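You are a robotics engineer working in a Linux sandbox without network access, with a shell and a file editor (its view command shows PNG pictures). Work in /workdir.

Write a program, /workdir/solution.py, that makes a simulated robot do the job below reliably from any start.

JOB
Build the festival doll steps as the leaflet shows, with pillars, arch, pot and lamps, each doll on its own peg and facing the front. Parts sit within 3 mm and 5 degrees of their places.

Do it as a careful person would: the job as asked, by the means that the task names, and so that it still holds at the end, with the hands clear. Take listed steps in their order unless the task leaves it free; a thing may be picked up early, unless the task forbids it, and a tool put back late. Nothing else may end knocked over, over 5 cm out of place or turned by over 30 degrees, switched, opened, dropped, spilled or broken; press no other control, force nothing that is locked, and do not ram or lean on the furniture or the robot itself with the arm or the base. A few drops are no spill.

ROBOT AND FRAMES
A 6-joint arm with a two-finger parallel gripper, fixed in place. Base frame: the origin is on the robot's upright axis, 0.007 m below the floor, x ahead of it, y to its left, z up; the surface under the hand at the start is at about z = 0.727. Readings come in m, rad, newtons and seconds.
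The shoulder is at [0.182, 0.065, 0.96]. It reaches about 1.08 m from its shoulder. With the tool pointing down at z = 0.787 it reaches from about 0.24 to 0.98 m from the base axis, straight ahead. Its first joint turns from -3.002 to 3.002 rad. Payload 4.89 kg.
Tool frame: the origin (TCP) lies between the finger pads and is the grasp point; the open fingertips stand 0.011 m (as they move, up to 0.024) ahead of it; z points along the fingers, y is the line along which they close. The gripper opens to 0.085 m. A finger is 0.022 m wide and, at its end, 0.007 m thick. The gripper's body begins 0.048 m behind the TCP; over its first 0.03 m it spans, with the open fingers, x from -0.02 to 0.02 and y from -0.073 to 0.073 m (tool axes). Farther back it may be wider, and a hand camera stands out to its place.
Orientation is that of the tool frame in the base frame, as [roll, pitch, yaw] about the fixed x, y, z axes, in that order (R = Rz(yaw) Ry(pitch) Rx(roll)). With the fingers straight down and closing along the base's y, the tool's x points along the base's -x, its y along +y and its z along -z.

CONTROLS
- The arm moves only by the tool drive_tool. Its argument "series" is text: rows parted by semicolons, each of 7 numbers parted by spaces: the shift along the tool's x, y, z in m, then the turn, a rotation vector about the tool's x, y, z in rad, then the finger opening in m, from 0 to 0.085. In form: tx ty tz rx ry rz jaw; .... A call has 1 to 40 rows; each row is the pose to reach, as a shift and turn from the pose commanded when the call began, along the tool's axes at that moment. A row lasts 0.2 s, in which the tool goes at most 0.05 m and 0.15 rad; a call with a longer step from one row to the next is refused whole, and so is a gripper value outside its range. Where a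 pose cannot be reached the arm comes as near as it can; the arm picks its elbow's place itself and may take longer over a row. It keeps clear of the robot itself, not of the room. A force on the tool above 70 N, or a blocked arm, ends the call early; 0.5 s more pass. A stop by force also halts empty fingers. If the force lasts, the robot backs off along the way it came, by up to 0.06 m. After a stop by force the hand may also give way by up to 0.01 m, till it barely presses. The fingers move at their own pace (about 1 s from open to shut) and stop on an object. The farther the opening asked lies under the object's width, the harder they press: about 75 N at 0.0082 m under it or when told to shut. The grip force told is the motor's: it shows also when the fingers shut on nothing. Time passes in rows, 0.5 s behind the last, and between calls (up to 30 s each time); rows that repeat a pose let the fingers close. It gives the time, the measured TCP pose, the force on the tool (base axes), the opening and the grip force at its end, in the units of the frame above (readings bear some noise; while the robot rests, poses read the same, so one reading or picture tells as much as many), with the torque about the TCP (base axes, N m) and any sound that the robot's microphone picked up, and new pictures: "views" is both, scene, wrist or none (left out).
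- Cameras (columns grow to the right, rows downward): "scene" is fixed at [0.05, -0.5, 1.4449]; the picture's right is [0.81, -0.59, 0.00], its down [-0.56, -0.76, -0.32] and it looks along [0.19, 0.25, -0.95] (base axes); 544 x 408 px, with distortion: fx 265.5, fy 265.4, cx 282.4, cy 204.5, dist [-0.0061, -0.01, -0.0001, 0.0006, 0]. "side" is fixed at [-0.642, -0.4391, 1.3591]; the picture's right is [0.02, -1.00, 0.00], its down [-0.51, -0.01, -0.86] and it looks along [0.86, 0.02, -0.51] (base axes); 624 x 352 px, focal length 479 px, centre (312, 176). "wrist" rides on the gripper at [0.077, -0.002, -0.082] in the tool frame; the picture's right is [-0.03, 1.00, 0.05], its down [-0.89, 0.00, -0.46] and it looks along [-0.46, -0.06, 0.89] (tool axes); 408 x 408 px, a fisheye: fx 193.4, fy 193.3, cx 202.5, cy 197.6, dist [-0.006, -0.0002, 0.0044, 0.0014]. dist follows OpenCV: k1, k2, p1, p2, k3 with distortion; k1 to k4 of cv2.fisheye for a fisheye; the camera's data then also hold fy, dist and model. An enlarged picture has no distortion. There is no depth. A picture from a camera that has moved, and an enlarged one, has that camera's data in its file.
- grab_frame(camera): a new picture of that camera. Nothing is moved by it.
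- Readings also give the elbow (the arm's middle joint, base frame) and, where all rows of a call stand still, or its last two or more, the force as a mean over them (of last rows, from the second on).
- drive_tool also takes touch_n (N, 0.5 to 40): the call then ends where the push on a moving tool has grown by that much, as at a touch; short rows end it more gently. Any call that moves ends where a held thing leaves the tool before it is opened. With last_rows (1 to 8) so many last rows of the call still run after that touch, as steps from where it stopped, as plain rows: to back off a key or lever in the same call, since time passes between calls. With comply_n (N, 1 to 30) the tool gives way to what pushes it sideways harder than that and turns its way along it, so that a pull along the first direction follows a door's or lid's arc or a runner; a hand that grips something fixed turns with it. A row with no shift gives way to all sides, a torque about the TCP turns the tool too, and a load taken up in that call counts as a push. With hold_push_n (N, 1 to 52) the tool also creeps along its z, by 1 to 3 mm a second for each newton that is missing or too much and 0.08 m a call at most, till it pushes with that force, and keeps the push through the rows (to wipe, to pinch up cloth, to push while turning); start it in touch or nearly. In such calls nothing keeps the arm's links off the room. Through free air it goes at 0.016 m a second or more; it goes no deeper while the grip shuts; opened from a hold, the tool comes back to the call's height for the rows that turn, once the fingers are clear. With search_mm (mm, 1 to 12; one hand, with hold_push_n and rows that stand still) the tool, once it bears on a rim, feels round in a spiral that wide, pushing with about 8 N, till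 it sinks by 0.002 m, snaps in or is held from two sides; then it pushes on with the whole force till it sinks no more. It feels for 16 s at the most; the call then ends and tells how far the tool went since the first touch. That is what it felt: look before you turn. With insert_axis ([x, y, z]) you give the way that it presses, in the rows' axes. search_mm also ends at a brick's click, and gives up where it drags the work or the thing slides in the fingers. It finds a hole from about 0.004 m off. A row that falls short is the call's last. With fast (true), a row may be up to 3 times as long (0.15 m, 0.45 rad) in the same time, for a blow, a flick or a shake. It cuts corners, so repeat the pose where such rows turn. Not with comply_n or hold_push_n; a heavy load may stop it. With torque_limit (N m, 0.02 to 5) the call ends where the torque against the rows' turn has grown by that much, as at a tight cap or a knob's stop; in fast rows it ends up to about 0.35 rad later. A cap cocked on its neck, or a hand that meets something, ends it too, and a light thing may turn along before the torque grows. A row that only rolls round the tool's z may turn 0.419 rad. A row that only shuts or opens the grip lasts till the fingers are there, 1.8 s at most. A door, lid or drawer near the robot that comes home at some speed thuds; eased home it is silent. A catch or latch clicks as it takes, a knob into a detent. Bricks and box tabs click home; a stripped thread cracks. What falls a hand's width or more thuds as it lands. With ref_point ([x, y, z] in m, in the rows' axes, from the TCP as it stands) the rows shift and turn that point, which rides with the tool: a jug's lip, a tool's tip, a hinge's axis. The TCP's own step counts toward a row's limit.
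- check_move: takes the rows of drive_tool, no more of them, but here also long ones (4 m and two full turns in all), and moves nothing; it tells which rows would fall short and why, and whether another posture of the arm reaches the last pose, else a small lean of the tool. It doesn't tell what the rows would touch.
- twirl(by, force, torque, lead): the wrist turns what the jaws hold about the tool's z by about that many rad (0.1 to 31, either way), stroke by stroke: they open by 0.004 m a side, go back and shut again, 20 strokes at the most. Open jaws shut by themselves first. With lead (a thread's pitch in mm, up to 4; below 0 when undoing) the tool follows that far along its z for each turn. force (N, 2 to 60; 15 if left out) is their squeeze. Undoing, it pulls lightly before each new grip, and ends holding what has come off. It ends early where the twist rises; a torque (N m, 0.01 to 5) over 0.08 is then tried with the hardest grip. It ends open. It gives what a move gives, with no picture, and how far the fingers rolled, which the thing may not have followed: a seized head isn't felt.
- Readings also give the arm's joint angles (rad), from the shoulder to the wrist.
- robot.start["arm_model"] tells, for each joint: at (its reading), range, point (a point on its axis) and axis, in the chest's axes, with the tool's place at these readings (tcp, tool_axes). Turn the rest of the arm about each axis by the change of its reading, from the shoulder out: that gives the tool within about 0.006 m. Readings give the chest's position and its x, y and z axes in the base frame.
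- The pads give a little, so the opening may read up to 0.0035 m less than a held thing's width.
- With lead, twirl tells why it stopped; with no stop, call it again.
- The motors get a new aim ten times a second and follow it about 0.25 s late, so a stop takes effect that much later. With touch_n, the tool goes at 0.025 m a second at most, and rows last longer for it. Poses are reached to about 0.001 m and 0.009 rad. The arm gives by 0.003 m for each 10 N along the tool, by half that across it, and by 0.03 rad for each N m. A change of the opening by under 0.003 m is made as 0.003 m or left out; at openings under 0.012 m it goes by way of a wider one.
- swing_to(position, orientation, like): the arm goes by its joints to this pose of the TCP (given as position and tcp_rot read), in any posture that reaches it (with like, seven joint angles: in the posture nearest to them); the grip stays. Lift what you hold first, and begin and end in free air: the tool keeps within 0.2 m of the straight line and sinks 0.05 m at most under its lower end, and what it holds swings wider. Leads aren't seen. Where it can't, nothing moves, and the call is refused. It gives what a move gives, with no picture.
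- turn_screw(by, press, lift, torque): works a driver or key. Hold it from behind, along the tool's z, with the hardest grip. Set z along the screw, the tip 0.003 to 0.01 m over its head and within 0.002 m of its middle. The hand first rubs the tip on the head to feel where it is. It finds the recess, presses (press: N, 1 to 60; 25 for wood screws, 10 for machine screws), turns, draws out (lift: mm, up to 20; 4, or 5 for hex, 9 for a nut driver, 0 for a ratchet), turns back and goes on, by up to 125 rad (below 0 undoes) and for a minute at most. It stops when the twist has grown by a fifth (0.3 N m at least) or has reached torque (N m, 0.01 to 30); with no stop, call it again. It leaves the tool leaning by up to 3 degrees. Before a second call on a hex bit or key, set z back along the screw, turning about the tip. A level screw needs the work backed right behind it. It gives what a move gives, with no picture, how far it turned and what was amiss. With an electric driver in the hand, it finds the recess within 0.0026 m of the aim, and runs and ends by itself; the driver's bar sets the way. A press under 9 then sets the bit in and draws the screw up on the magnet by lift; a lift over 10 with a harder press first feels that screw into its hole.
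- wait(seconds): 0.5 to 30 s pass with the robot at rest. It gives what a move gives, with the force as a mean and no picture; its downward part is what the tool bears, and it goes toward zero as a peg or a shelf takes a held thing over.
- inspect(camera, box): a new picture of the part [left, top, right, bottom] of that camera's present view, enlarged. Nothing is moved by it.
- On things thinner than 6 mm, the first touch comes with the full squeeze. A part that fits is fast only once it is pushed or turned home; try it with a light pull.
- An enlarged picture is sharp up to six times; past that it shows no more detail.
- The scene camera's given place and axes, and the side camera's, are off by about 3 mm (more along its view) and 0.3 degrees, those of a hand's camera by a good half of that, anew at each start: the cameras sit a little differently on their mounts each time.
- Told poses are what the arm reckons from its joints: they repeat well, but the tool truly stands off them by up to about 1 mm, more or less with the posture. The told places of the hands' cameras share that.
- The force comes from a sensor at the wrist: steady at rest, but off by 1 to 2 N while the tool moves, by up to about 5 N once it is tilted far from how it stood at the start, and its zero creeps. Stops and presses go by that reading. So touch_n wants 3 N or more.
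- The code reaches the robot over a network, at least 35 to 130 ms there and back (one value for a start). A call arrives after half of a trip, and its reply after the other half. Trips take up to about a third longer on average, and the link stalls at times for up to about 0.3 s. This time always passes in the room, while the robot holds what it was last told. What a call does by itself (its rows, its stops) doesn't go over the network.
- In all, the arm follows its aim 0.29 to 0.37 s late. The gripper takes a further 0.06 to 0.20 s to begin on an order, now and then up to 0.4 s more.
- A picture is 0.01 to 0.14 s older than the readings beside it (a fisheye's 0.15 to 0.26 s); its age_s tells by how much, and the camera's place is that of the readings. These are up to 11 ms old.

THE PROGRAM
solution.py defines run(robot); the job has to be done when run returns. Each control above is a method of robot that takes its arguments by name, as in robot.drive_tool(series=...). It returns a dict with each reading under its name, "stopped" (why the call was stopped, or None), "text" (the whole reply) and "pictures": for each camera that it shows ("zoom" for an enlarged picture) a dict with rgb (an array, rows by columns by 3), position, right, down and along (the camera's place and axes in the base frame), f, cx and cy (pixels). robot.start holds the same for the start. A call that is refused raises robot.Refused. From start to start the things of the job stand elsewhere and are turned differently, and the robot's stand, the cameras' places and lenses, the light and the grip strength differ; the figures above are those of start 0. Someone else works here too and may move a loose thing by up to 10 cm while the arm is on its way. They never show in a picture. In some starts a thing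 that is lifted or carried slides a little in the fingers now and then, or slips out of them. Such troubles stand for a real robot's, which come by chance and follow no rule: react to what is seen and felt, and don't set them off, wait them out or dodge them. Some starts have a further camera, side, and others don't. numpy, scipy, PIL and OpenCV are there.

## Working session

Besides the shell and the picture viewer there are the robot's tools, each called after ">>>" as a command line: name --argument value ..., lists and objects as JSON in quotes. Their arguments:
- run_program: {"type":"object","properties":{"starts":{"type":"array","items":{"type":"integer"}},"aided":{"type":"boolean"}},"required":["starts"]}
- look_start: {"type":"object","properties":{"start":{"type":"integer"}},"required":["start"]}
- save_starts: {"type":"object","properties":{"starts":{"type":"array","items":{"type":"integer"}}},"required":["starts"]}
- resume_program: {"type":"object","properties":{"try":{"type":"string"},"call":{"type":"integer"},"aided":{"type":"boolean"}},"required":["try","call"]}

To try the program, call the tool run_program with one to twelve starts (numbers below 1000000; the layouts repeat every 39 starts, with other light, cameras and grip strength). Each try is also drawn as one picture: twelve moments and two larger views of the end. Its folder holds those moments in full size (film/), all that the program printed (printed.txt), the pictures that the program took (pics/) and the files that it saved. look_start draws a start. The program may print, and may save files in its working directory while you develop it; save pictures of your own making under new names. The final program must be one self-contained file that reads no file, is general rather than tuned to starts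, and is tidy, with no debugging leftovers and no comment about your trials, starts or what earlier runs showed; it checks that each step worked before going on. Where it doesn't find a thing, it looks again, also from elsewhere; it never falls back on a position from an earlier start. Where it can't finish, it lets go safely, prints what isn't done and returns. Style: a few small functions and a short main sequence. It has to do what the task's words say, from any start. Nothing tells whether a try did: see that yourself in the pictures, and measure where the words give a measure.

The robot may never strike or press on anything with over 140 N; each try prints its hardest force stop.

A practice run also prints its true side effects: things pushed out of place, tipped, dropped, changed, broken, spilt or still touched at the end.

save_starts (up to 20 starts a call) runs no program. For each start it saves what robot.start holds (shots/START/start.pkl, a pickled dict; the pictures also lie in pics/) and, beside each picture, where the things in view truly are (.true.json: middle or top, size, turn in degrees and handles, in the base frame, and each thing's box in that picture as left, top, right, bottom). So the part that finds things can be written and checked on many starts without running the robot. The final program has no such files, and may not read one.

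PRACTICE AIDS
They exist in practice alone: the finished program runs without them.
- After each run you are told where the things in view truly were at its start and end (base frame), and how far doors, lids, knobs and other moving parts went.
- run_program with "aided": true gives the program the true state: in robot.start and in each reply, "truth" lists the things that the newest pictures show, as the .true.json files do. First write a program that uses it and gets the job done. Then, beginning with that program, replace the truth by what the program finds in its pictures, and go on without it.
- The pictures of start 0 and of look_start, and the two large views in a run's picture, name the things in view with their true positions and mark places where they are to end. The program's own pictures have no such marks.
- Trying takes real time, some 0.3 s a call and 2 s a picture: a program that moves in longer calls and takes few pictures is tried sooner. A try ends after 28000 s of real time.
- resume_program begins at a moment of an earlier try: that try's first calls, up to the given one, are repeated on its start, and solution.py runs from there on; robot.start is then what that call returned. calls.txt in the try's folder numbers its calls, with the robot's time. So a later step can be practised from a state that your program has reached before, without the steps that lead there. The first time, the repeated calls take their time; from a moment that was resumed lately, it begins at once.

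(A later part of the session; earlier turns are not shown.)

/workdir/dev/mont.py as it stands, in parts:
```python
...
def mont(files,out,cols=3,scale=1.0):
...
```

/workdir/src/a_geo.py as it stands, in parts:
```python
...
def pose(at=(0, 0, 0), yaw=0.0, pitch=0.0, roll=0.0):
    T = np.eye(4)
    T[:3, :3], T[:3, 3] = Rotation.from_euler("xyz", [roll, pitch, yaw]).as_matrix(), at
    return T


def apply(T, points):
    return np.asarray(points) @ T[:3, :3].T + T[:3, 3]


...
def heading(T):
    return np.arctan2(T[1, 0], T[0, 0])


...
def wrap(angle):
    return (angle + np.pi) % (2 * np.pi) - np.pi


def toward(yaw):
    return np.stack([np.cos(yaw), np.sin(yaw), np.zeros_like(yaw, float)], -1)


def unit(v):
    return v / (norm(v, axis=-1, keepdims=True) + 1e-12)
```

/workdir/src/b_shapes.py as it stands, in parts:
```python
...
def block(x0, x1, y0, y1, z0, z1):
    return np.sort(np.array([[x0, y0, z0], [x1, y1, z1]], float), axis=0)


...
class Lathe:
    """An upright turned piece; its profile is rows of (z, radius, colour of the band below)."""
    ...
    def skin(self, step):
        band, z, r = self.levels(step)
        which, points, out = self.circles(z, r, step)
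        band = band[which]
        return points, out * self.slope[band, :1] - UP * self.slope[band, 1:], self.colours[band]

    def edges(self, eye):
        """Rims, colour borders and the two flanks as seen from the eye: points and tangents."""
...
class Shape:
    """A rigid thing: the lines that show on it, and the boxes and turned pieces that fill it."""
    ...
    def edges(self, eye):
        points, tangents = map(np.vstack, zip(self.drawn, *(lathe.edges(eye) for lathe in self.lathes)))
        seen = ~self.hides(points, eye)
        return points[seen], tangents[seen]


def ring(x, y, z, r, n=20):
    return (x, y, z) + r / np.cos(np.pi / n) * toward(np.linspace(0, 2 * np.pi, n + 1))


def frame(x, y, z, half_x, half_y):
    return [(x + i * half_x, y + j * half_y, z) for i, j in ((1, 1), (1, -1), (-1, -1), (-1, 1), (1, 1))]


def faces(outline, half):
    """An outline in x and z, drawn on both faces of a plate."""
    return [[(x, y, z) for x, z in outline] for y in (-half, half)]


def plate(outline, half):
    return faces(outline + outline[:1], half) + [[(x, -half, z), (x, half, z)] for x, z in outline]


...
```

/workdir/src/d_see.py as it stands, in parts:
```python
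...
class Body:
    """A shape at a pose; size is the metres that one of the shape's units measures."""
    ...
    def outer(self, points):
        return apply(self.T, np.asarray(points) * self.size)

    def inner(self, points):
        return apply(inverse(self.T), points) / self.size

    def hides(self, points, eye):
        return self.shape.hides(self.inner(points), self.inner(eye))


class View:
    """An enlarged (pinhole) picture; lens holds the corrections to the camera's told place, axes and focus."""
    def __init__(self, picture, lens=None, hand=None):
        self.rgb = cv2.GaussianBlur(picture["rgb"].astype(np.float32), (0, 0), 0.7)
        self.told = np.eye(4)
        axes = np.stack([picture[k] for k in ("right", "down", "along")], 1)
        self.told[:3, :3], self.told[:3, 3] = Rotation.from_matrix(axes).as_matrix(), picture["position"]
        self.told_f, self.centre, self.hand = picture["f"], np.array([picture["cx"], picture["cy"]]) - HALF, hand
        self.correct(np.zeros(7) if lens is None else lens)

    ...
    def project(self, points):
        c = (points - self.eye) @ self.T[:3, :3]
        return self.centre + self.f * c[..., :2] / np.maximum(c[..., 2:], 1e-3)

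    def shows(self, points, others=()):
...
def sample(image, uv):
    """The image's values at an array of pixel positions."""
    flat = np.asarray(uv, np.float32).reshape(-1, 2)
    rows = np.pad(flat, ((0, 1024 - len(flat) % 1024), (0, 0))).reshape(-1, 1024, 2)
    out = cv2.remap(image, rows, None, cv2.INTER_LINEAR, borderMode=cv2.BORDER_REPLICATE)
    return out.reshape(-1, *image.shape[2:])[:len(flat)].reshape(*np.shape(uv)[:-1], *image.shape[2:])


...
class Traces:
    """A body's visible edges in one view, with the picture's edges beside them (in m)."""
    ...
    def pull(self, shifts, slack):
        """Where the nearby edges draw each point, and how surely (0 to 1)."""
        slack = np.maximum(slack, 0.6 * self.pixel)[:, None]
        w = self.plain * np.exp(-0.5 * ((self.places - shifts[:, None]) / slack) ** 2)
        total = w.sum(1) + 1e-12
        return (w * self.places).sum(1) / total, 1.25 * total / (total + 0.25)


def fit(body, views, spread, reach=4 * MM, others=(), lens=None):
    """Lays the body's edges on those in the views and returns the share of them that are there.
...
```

View /workdir/v/a.png

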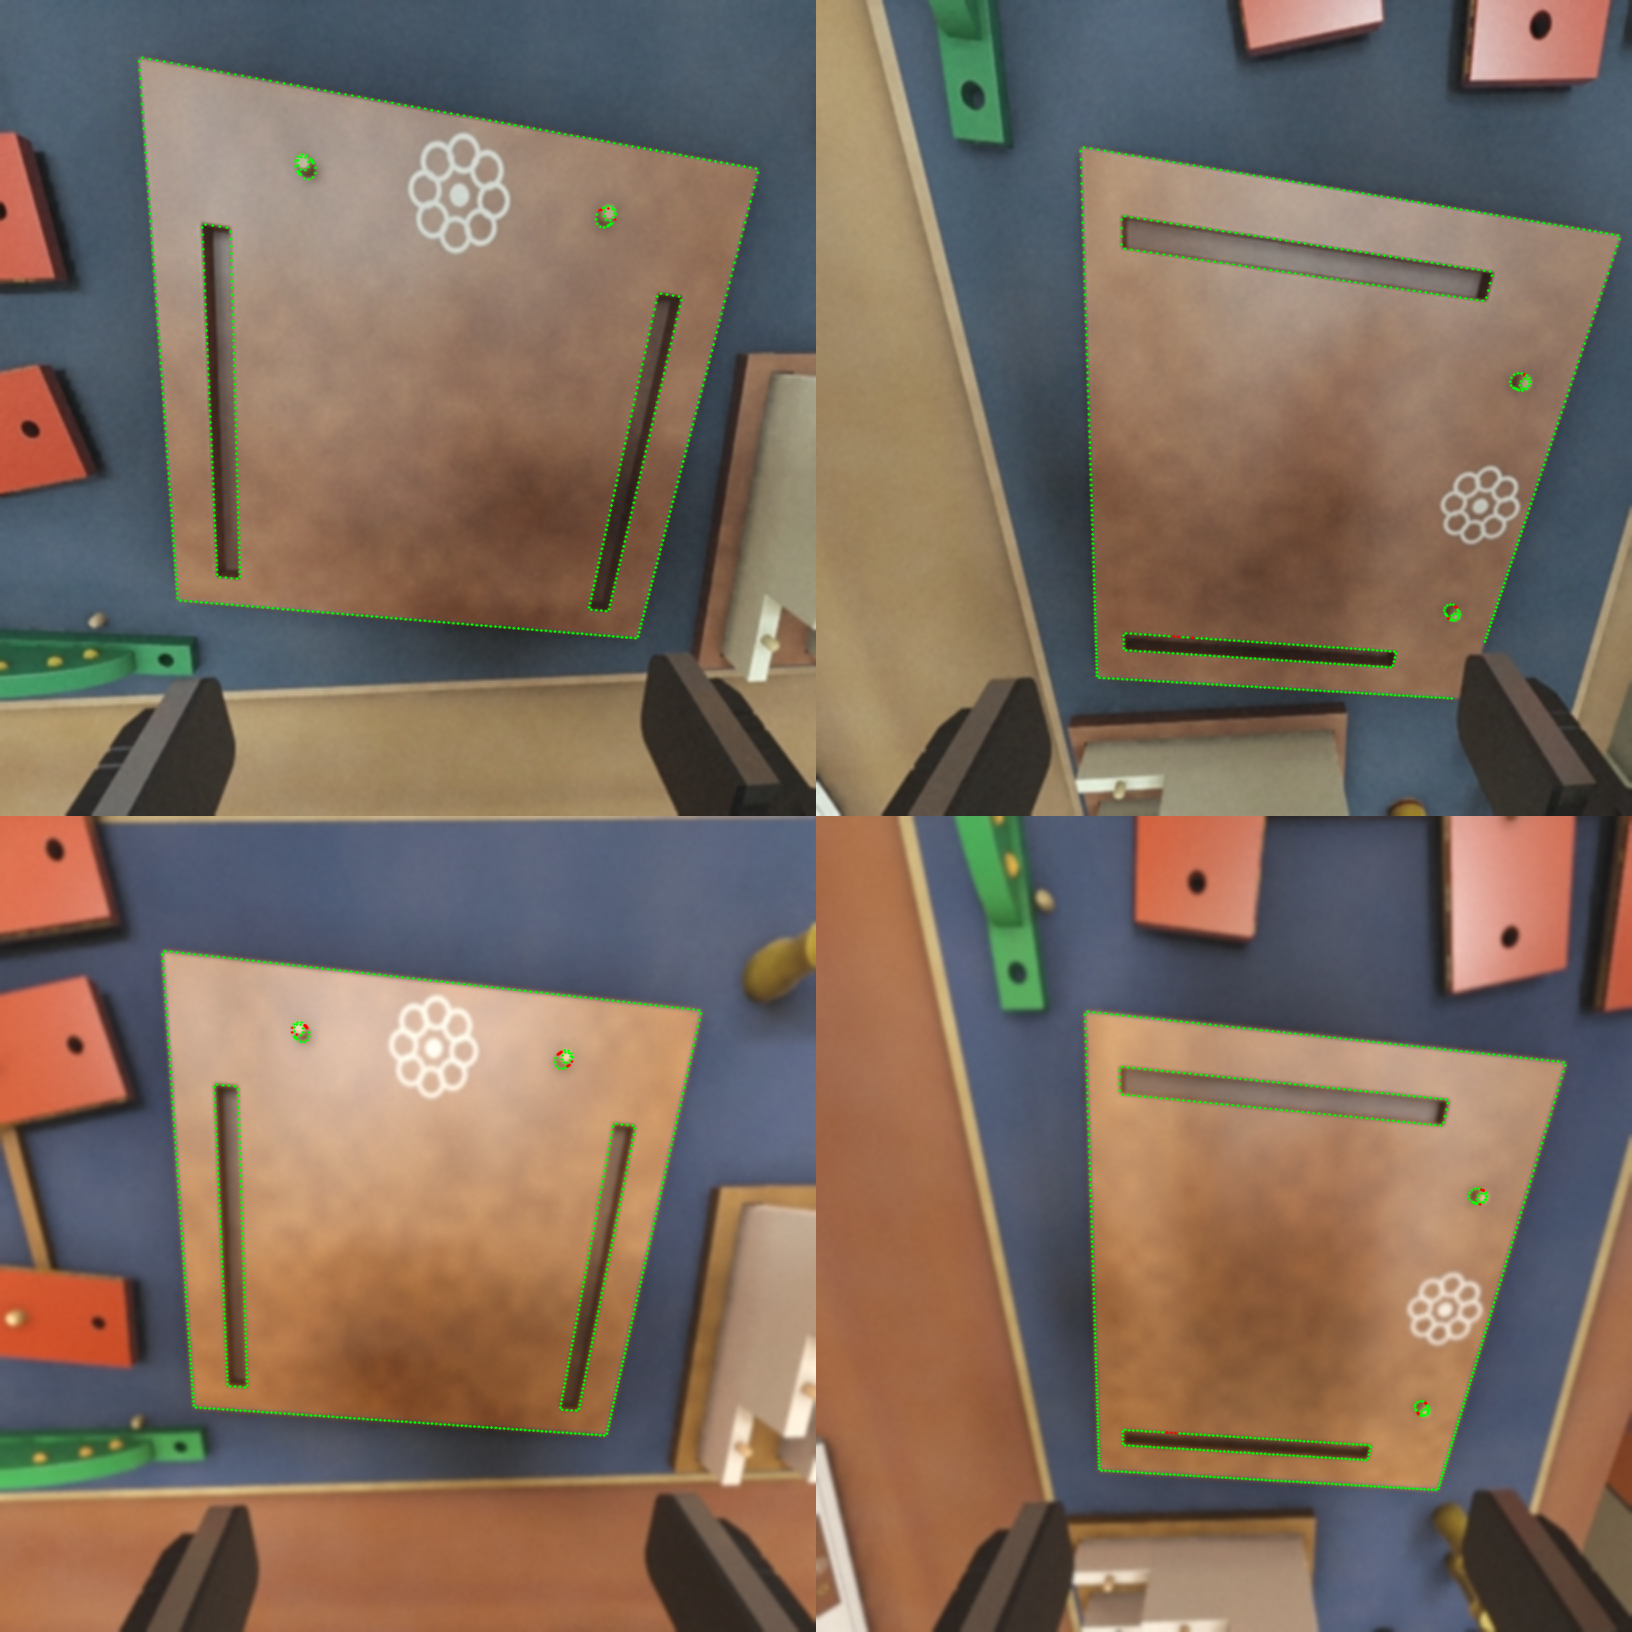

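```bash
cd /workdir; sed -i 's/ - HALF, hand/ - 0.5, hand/' src/d_see.py; cat > src/c_kit.py <<'E'
# ---------------------------------------------------------------- the kit and the hand (x is a part's front)

PLINTH_TOP, SLOT_DEPTH, SLOT_X, SPAN, LAMP_X, LAMP_Y = 18, 12, -17.5, 95, 82, 60
STEPS = ((50, 42), (0, 82), (-50, 122))
TREAD_TOP, DOLL_PITCH, PILLAR_TOP = 10, 55, 88


class Doll(Shape):
    def __init__(self, dress, band, radius, neck, hat=None, height=None):
        self.neck, self.waist, self.head, self.hatted = neck, 0.625 * neck, neck + 8.5, hat is not None
        rows = [(0, radius, ""), (2, radius, dress), (5, radius, band), (11, radius, dress),
                (self.waist - 1.3, 9.9, dress), (self.waist + 1.3, 9.9, band), (neck - 5, 10.7, dress),
                (neck, 4.8, dress)]
        for angle in np.arange(-45, 31 if hat else 91, 15):
            r = 9.2 if angle < -30 else 9.45 if angle < 15 else 9.7
            rows.append((self.head + r * np.sin(angle * DEG), r * np.cos(angle * DEG), "head"))
        if hat:
            rows += [(self.head + 5.7, 8, "head"), (self.head + 7.7, 8.7, hat), (height, 2, hat), (height + 0.01, 0, hat)]
        super().__init__(lathes=[Lathe(rows)])


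def make_kit():
    flower = [ring(*(14 * toward(k * np.pi / 4) + (LAMP_X, 0, PLINTH_TOP)), 5.5, 10) for k in range(8)]
    stairs = [(-75, 0), (75, 0)] + [(x + dx, z) for x, z in STEPS for dx in (25, -25)]
    crest = [(79 * np.cos(a), 12 + 34 * np.sin(a)) for a in np.linspace(0, np.pi, 15)]
    return {
        "plinth": Shape(bar(107.5, 120, PLINTH_TOP) + [frame(SLOT_X, y, PLINTH_TOP, 75.5, 5.5) for y in (-SPAN, SPAN)],
                        [block(-107.5, 107.5, -120, 120, 0, PLINTH_TOP)],
                        [peg(LAMP_X, y, PLINTH_TOP, 8, 3.3) for y in (-LAMP_Y, LAMP_Y)]),
        "side": Shape(plate(stairs, 5), [block(-75, x + 25, -5, 5, 0, z) for x, z in STEPS],
                      [peg(x, 0, z, height, 3) for (x, z), height in zip(STEPS, (9, 9, 28))]),
        "tread": Shape(bar(110, 24, TREAD_TOP) + [ring(x, 0, TREAD_TOP, 3.6) for x in (-SPAN, SPAN)],
                       [block(-110, 110, -24, 24, 0, TREAD_TOP)],
                       [peg(k * DOLL_PITCH, 0, TREAD_TOP, 8, 3.3) for k in (-1, 0, 1)]),
        "arch": Shape(bar(108, 9, 12) + faces(crest, 6) + [ring(x, 0, 12, 3.6) for x in (-SPAN, SPAN)],
                      [block(-108, 108, -9, 9, 0, 12)] + [block(-x, x, -6, 6, 0, z) for x, z in crest[1:7]]),
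        "pillar": Shape(lathes=[Lathe([(z, r, "gold") for z, r in (
            (0, 11), (14, 11), (20, 8), (42, 8), (46, 9.7), (50, 8), (76, 8), (80, 11), (PILLAR_TOP, 11),
            (PILLAR_TOP + 0.01, 3), (95, 3), (97, 1.8), (97.01, 0))])]),
        "lamp": Shape(lathes=[Lathe([(z, r, "brass") for z, r in (
            (0, 12), (9.6, 12), (13.2, 5.9), (24.1, 5.9), (29, 11.2), (32.1, 11.2), (33, 3), (38, 3.9), (45.8, 0))])]),
        "pot": Shape(lathes=[Lathe([
            (0, 10.7, ""), (11.2, 15.8, "silver"), (22.3, 14.7, "silver"), (30, 7.8, "silver"), (34.8, 11.6, "silver"),
            (35, 7.8, "silver"), (42.7, 14.5, "leaf"), (42.8, 9.5, "leaf"), (43.5, 9.8, "bud"), (53.7, 6.9, "bud"),
            (61, 0, "bud")])]),
        "red": Doll("red", "gold", 13, 39, "gold", 67.5),
        "green": Doll("green", "gold", 14, 37, "gold", 62.5),
        "blue": Doll("blue", "white", 13, 37, "white", 59.5),
        "yellow": Doll("yellow", "red", 13, 37, "red", 59.5),
        "pink": Doll("pink", "gold", 14, 39),
        "orange": Doll("orange", "green", 14, 37),
        "white": Doll("white", "red", 15, 31),
        "purple": Doll("purple", "gold", 15, 31),
    }


KIT = make_kit()


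def fingertips(opening):
    """How far the fingertips stand ahead of the TCP at an opening, both in mm."""
    return np.sqrt(57 ** 2 - (opening / 2 - 6) ** 2) - 32.7


def hand_shape(opening):
    half, tip = opening / 2, fingertips(opening)
    boxes = [block(-20, 20, -42, 42, -48, -100), block(-38, 38, -38, 38, -100, -210),
             block(-55, -30, -20, 20, -84, -124)]
    for s in (-1, 1):
        boxes += [block(-11, 11, s * half, s * (half + 7), tip, tip - 38),
                  block(-8, 8, s * half, s * (half + 14), tip - 6, tip - 38),
                  block(-14, 14, s * half, s * (half + 15), tip - 36, tip - 44),
                  block(-14, 14, s * half, s * (half + 34), tip - 43, tip - 58),
                  block(-19, 19, s * min(half, 12), s * (half + 42), tip - 58, -55),
                  block(-20, 20, 0, s * 71, -52, -90)]
    return Shape(boxes=boxes)


E
cat > dev/lib.py <<'E'
from dev.util import mont,pickle,json,rect
import sys,glob,time
for f in sorted(glob.glob('/workdir/src/*.py')): exec(compile(open(f).read(),f,'exec'))
def mkview(d,lens=None,w=85):
    T=np.eye(4);T[:3,:3]=d['tR'];T[:3,3]=d['tp']
    return View(d,lens,Body(hand_shape(w),T))
def draw(v,bodies,k=2):
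    im=cv2.resize(v.rgb.astype(np.uint8)[...,::-1],None,fx=k,fy=k,interpolation=cv2.INTER_CUBIC)
    for b in bodies:
        t=Traces(b,v,[o for o in bodies if o is not b],0.001)
        if not len(t.points): continue
        _,s=t.pull(np.zeros(len(t.uv)),0.25*MM)
        for u,q in zip(t.uv,s): cv2.circle(im,tuple(int(x) for x in ((u+.5)*k-.5)*16),10,(0,255,0) if q>0.5 else (0,0,255),-1,cv2.LINE_AA,4)
    return im
def kind(t):
    n=t['name'].split(); return n[0] if n[-1]=='doll' else n[-1]
def tbody(t,size):
    k=kind(t); return Body(KIT[k],pose([*t['centre'][:2],t['foot_top_z'][0]],(t['yaw']-(0 if k in('tread','arch') else 90))*DEG),size)
E
cat > dev/t1.py <<'E'
from dev.lib import *
from collections import defaultdict
C=defaultdict(list); ims=[]
for s in (40,2,15,30,38,23):
    S=pickle.load(open(f'runs/005_start{s}/data.pkl','rb')); size=S['t'][0]['size'][0]/240
    B=[(kind(t),tbody(t,size)) for t in S['t']]
    lens=np.zeros(7)
    fit(B[0][1],[mkview(d) for d in S['D'] if d['tag']=='plinth'],[MM,MM,.5*MM,0,0,.05,0.002,2*MM,2*MM,3*MM,.003,.003,.003,0],8*MM,lens=lens)
    vs=[mkview(d,lens) for d in S['D']]
    out=[]
    for k,b in B[1:]:
        T0=b.T; oth=[o for _,o in B if o is not b]
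        q=fit(b,vs[7:] if k in('tread','arch') else vs[1:4],[3*MM]*3+[0,0,0 if len(b.shape.boxes)==0 else .03],others=oth)
        out.append('%s %.2f %s'%(k,q,np.round((b.T-T0)[:3,3]*1000,1)))
        if not b.shape.boxes:
            P,N,L=b.shape.lathes[0].skin(2.5)
            for v in vs[1:4]:
                e=b.inner(v.eye); ok=((unit(e-P)*N).sum(1)>0.4)&~b.shape.hides(P,e)&v.shows(b.outer(P),oth)
                c=sample(v.rgb,v.project(b.outer(P[ok])))
                for l in set(L[ok]):
                    if (L[ok]==l).sum()>25: C[l].append(np.median(c[L[ok]==l],0))
    if s in(30,23): print(s,out)
    v=vs[1]; m=v.rgb[...,2]>v.rgb[...,0]*1.2; print('mat',np.median(v.rgb[m],0))
    if s==2: ims+=[draw(vs[i],[b for _,b in B]) for i in (2,8)]
for l,c in C.items():
    c=np.log(np.array(c)+12); f=np.stack([c[:,0]-c[:,1],c[:,2]-c[:,1],c.max(1)],1); print(l,len(c),np.exp(c.mean(0)).round()-12,f.mean(0).round(2),f.std(0).round(2))
mont(ims,'v/a.png',2)
E
python3 -m dev.t1
```

```text
mat [61.8334 74.0559 86.7804]
mat [55.9888 68.3422 80.5991]
mat [52.7459 61.023  77.3234]
30 ['side 0.75 [ 0.9  0.1 -0.6]', 'side 0.72 [ 0.3  0.2 -0.6]', 'tread 0.81 [ 0.4 -0.3 -0.1]', 'tread 0.87 [ 0.3 -0.5  0.9]', 'tread 0.87 [0.5 0.3 1.7]', 'pillar 0.77 [-0.3 -0.  -0.3]', 'pillar 0.75 [ 0.6  0.7 -0.2]', 'arch 0.79 [0.2 0.1 0.1]', 'white 0.67 [ 0.7  0.3 -0.8]', 'orange 0.66 [ 1.   0.  -0.8]', 'purple 0.60 [ 0.6  1.  -1.4]', 'blue 0.69 [ 0.6  0.9 -0.2]', 'pink 0.70 [ 1.   0.4 -1.2]', 'yellow 0.71 [-0.1  0.4 -0.2]', 'red 0.71 [ 0.3  0.8 -0. ]']
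mat [66.2141 72.8468 92.067 ]
mat [54.3044 65.9363 84.1366]
23 ['side 0.80 [-0.5 -1.1 -0.8]', 'side 0.78 [-0.6 -1.3 -0.9]', 'tread 0.79 [-0.5 -0.4 -0.9]', 'tread 0.94 [ 0.  -0.6 -1.2]', 'tread 0.92 [-0.9 -0.2 -0.5]', 'pillar 0.83 [-0.6 -0.9 -0.4]', 'pillar 0.81 [-0.5 -1.1 -0.3]', 'arch 0.87 [-1.  -0.4 -0.5]', 'white 0.75 [ 0.1 -0.8 -0.7]', 'orange 0.74 [-0.2 -0.7 -0.4]', 'purple 0.70 [ 0.1 -0.4 -0.7]', 'blue 0.81 [-0.3 -0.3 -0.4]', 'pink 0.75 [ 0.2 -0.4 -1.1]', 'yellow 0.78 [-0.9 -0.4  0. ]', 'red 0.79 [ 0.5 -0.9 -1.4]']
mat [69.2757 78.5718 98.554 ]
gold 54 [156. 121.  66.] [ 0.24 -0.53  5.13] [0.11 0.2  0.19]
white 36 [170. 158. 148.] [ 0.07 -0.06  5.2 ] [0.05 0.05 0.2 ]
head 73 [59. 50. 46.] [ 0.15 -0.06  4.27] [0.06 0.06 0.2 ]
orange 17 [124.  63.  47.] [ 0.6  -0.24  4.91] [0.09 0.15 0.11]
purple 18 [77. 52. 84.] [0.33 0.41 4.58] [0.07 0.11 0.2 ]
blue 16 [46. 57. 82.] [-0.18  0.32  4.55] [0.05 0.07 0.2 ]
pink 18 [124.  65.  85.] [0.58 0.24 4.91] [0.1  0.11 0.13]
red 34 [128.  47.  51.] [0.86 0.06 4.94] [0.16 0.15 0.26]
yellow 17 [118.  90.  46.] [ 0.24 -0.57  4.87] [0.06 0.14 0.14]
```

View /workdir/v/a.png

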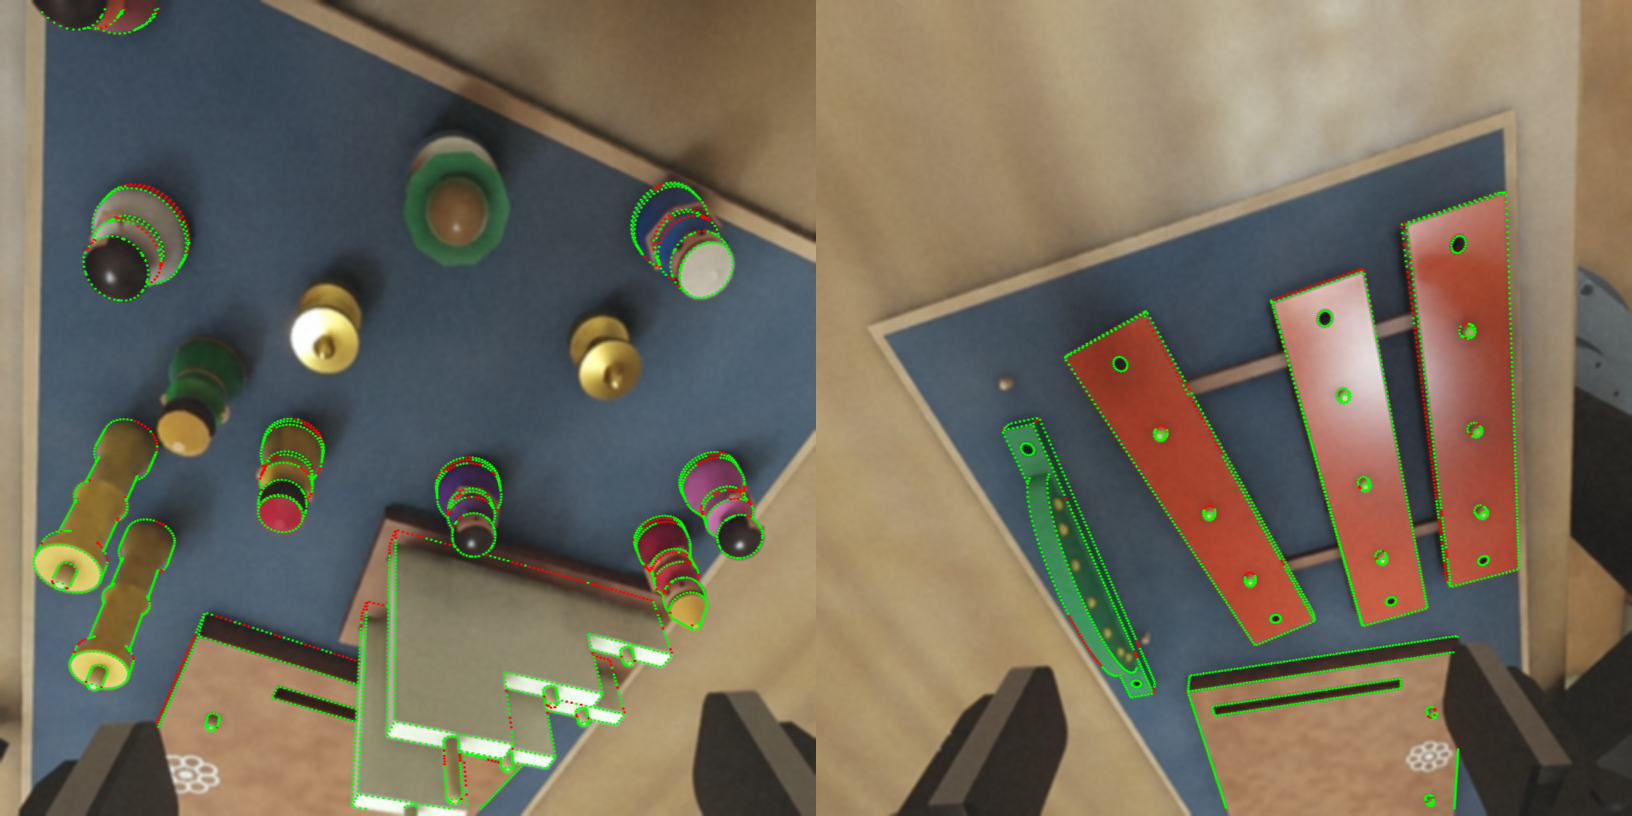

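```bash
cd /workdir; sed -i '/flower = \[ring/d' src/c_kit.py; cat > src/e_find.py <<'E'
# ---------------------------------------------------------------- finding things

TABLE_Z, MAT, KIT_SIZE = 0.73, np.array([0.77, 0.32]), 0.96 * MM
PALETTE = {
    "red": (128, 47, 51), "green": (48, 88, 54), "blue": (44, 58, 94), "yellow": (125, 98, 46),
    "pink": (124, 65, 88), "orange": (128, 65, 47), "white": (160, 148, 140), "purple": (77, 52, 90),
    "gold": (145, 112, 58), "brass": (160, 130, 75), "silver": (100, 98, 100), "leaf": (50, 100, 65),
    "bud": (120, 82, 56), "head": (52, 46, 44)}


def tone(rgb):
    """Two hues and the brightness, on a log scale."""
    c = np.log(np.asarray(rgb, np.float32) + 12)
    return np.stack([c[..., 0] - c[..., 1], c[..., 2] - c[..., 1], c.max(-1)], -1)


def mat_likeness(rgb):
    red, blue, _ = np.moveaxis(tone(rgb), -1, 0)
    return np.clip((blue - red) / 0.2, 0, 1) * (red < 0.08) * (blue > -0.05)


def coat(body, view, others, step):
    """The points of a turned part that face the camera: own place, colour name, colour seen."""
    points, normals, names = body.shape.lathes[0].skin(step)
    eye = body.inner(view.eye)
    seen = (unit(eye - points) * normals).sum(1) > 0.3
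    seen[seen] = ~body.shape.hides(points[seen], eye) & view.shows(body.outer(points[seen]), others)
    return points[seen], names[seen], sample(view.rgb, view.project(body.outer(points[seen])))


def colour_match(body, views, others):
    _, names, rgb = map(np.concatenate, zip(*(coat(body, view, others, 3.0) for view in views)))
    if len(names) < 20:
        return 0.0
    off = (tone(rgb) - tone([PALETTE[name] for name in names])) / (0.2, 0.24, 0.5)
    return float(np.mean(1 / (1 + (off ** 2).sum(1) / 6) ** 3))


class Survey:
    """A patch of the table, seen in some views, in which shapes are sought at all places and turns."""

    def __init__(self, views, T, extent, cell=1.5 * MM):
        self.views, self.T, self.cell, self.fields = views, T, cell, {}
        x, y = np.meshgrid(*(np.arange(-e / 2, e / 2, cell) for e in extent))
        self.grid = apply(T, np.stack([x, y, 0 * x], -1)).astype(np.float32)
        self.padded = [fft.next_fast_len(n + 64) for n in x.shape]

    def mean(self, height, measure):
        """A measure of the pictures as they look from above at a height, averaged over the views."""
        points, total, count = self.grid + np.float32(height * UP), 0, 0
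        for view in self.views:
            seen = view.shows(points[::4, ::4]).repeat(4, 0).repeat(4, 1)[:len(points), :points.shape[1]]
            total, count = total + seen * measure(sample(view.rgb, view.project(points))), count + seen
        return total / np.maximum(count, 1)

    def field(self, level):
        """The spectrum of the edge directions at a height in mm."""
        def directions(rgb):
            g = cv2.Sobel(rgb, -1, 1, 0) + 1j * cv2.Sobel(rgb, -1, 0, 1)
            g = (g * g).sum(-1) / (4 * (rgb.mean(-1) + 50)) ** 2
            return g / (abs(g) + 0.12 ** 2)

        if level not in self.fields:
            self.fields[level] = fft.fft2(self.mean(level * MM, directions).astype(np.complex64), self.padded)
        return self.fields[level]

    def sweep(self, body, rest, yaws, count):
        """The likeliest poses of a body that lies as rest tells, each with a score."""
        lying = Body(body.shape, rest, body.size)
        points, tangents = body.shape.edges(lying.inner(100 * UP))
        points, tangents = lying.outer(points), tangents @ rest[:3, :3].T
        level = abs(tangents[:, 2]) < 0.6
        spot, way = points[level, :2] @ [1, 1j] / self.cell, unit(tangents[level, :2]) @ [1, 1j]
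        heights = np.round(points[level, 2] / (4 * MM)) * 4
        rows, columns = self.grid.shape[:2]
        best, turn = np.zeros((2, rows, columns), np.float32)
        for yaw in yaws:
            at, spectrum = np.round(spot * np.exp(1j * yaw)), 0
            for height in np.unique(heights):
                stencil, k = np.zeros(self.padded, np.complex64), heights == height
                np.add.at(stencil, (at[k].imag.astype(int), at[k].real.astype(int)), way[k] ** 2 * np.exp(2j * yaw))
                spectrum = spectrum + self.field(height) * fft.fft2(stencil).conj()
            score = fft.ifft2(spectrum).real[:rows, :columns] / len(spot)
            turn[score > best], best = yaw, np.maximum(best, score)
        peaks = np.argwhere((best == ndimage.maximum_filter(best, int(0.02 / self.cell))) & (best > 0.08))
        peaks = sorted(map(tuple, peaks), key=lambda k: -best[k])[:count]
        return [(best[k], pose(self.grid[k], heading(self.T) + turn[k]) @ rest) for k in peaks]


def find_mat(views):
    """The rough pose of the blue mat, with x along it, and how well it stands out."""
    survey = Survey(views, pose((0.3, 0, TABLE_Z)), (1.8, 2.2), 0.01)
    blue = survey.mean(0, mat_likeness).astype(np.float32)
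    y, x = np.mgrid[-0.5:0.505:0.01, -0.5:0.505:0.01]
    found = []
    for yaw in np.arange(0, np.pi, 2 * DEG):
        p = (x + 1j * y) * np.exp(-1j * yaw)
        out = np.maximum(abs(p.real) - MAT[0] / 2, abs(p.imag) - MAT[1] / 2)
        inside, around = (out < 0) & (out > -0.07), (out > 0) & (out < 0.04)
        score = cv2.filter2D(blue, -1, inside / inside.sum() - around / around.sum(), borderType=cv2.BORDER_CONSTANT)
        found.append((score.max(), pose(survey.grid.reshape(-1, 3)[score.argmax()], yaw)))
    return max(found, key=lambda f: f[0])


def find_facing(doll, views, others):
    """Turns a doll's pose about its axis so that face and arms match the views; returns how well they do."""
    shape, yaws = doll.shape, np.arange(-180, 180, 0.5) * DEG
    points, _, rgb = map(np.concatenate, zip(*(coat(doll, view, others, 0.6) for view in views)))
    z = points[:, 2] - shape.head
    head = (z > -5.5) & (z < 3.8)
    if head.sum() < 60:
        return 0.0
    z, colour = z[head], tone(rgb[head])
    off = abs(wrap(np.arctan2(points[head, 1], points[head, 0]) - yaws[:, None])) / DEG
    eye = np.hypot((off - 24) * DEG * 9.5, z - 0.5)
    expected = np.clip((79 - off) / 4, -1, 1) * np.clip((eye - 1.25) / 0.4, -1, 1)
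    skin = np.clip((colour[:, 0] - colour[:, 1] - 0.36) / 0.2, -1, 1)
    score = expected @ skin / len(skin)
    doll.T = doll.T @ pose(yaw=yaws[score.argmax()])
    return float(score.max())


E
cat > dev/t2.py <<'E'
from dev.lib import *
out=[]
for i in range(40):
    s=pickle.load(open(f'shots/{i}/start.pkl','rb'))
    t=json.load(open(f'shots/{i}/pics/000_scene.true.json'))['things']
    q,T=find_mat([View(s['pictures']['scene'])])
    O=pose((np.array(t[1]['centre'])+t[2]['centre'])/2,t[1]['yaw']*DEG); D=inverse(O)@T
    out.append([q,D[0,3],D[1,3],heading(D)/DEG])
out=np.array(out); print(out.min(0),out.mean(0),out.max(0))
for s in (40,2,15,30,38,23):
    S=pickle.load(open(f'runs/005_start{s}/data.pkl','rb')); size=S['t'][0]['size'][0]/240
    B=[(kind(t),tbody(t,size)) for t in S['t']]
    lens=np.zeros(7)
    fit(B[0][1],[mkview(d) for d in S['D'] if d['tag']=='plinth'],[MM,MM,.5*MM,0,0,.05,0.002,2*MM,2*MM,3*MM,.003,.003,.003,0],8*MM,lens=lens)
    vs=[mkview(S['D'][i],lens) for i in (1,2,3,4,7)]
    _,T=find_mat([View(S['start']['pictures']['scene'])]); T[2,3]=S['o'][2]
    sv=Survey(vs,T,MAT+0.14); t0=time.time()
    for k,sh in KIT.items():
        b=Body(sh,None,size)
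        rest=pose((0,0,8*size if k=='tread' else 0))
        yaws=np.arange(0,360 if k in('side','plinth') else 180,3)*DEG if sh.boxes else [0]
        res=[]
        for sc,b.T in sv.sweep(b,rest,yaws,6 if sh.boxes else 16):
            if sh.boxes: q=fit(b,vs,[4*MM,4*MM,MM,0,0,.04])
            else: q=colour_match(b,vs,[])
            ok=[kk for kk,o in B if norm(o.T[:2,3]-b.T[:2,3])<0.006]
            res.append((sc*q,sc,q,ok[0] if ok else '?'))
        res.sort(reverse=True)
        n=dict(side=2,tread=3,pillar=2,lamp=2).get(k,1)
        print(k+':',' '.join('%.0f*%.0f%s'%(100*r[1],100*r[2],'' if r[3]==k else r[3][:3]) for r in res[n-1:n+1]),end=' | ')
    print('%.1f'%(time.time()-t0))
E
python3 -m dev.t2
```

```text
[ 0.3031 -0.2172  0.0495 -2.    ] [ 0.4329 -0.1901  0.0662 -0.125 ] [ 0.5113 -0.1676  0.0824  2.    ]
plinth: 12*14? 14*9? | side: 21*17tre 21*15? | tread: 18*14? 19*13? | arch: 23*14? 22*13? | pillar: 18*26? 24*19? | lamp: 26*63? 28*26? | pot: 26*42? 23*37? | red: 25*17? 26*14? | green: 33*10? 31*11? | blue: 35*52? 32*50? | yellow: 24*14? 24*12? | pink: 27*26? 24*26? | orange: 22*38? 24*34? | white: 32*49? 34*44? | purple: 34*19? 32*20? | 8.9
plinth: 12*18? 12*15? | side: 23*18? 23*15? | tread: 17*16? 18*16? | arch: 25*16? 24*16tre | pillar: 20*24? 28*14? | lamp: 30*23? 30*22? | pot: 26*32? 25*29? | red: 30*12? 29*12? | green: 30*11? 30*11? | blue: 31*45? 31*36? | yellow: 25*14? 24*13? | pink: 30*23? 29*23? | orange: 23*32? 29*24? | white: 30*44? 30*43? | purple: 30*21? 30*19? | 6.9
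plinth: 11*13? 11*9? | side: 20*19? 22*15? | tread: 18*18? 19*14? | arch: 23*17? 23*16? | pillar: 21*31? 19*18? | lamp: 27*14? 33*12? | pot: 25*34? 22*37? | red: 27*13? 24*13? | green: 31*9? 24*10? | blue: 31*51? 29*36? | yellow: 23*17? 26*14? | pink: 23*31? 26*25? | orange: 27*30? 21*33? | white: 35*36? 28*45? | purple: 35*20? 28*20? | 7.5
plinth: 15*10? 15*10? | side: 22*17? 23*15? | tread: 20*14? 19*13? | arch: 24*16? 23*16? | pillar: 18*27? 23*17? | lamp: 26*28? 34*21? | pot: 27*32? 27*29? | red: 28*18? 27*17? | green: 33*11? 28*12? | blue: 35*49? 26*53? | yellow: 29*14? 24*17? | pink: 23*22? 33*15? | orange: 28*37? 23*40? | white: 32*47? 32*41? | purple: 27*24? 26*23? | 8.3
plinth: 12*12? 12*11? | side: 22*25? 22*24? | tread: 17*20? 18*18? | arch: 23*22? 23*21? | pillar: 18*27? 22*20? | lamp: 31*11? 30*12? | pot: 23*34? 27*26? | red: 19*22? 21*17? | green: 30*8? 28*8? | blue: 31*42? 29*43? | yellow: 25*27? 21*30? | pink: 32*31? 29*28? | orange: 32*22? 29*19? | white: 33*35? 32*36? | purple: 32*20? 32*20? | 8.1
plinth: 14*11? 14*10? | side: 22*17? 23*16? | tread: 17*20? 18*15? | arch: 27*17? 24*17? | pillar: 20*15? 22*14? | lamp: 30*11? 30*11? | pot: 29*33? 23*37? | red: 27*15? 22*16? | green: 29*7? 28*7? | blue: 29*40? 21*50? | yellow: 28*24? 23*17? | pink: 29*30? 27*26? | orange: 29*19? 27*17? | white: 31*42? 25*47? | purple: 28*22? 31*19? | 7.7
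```

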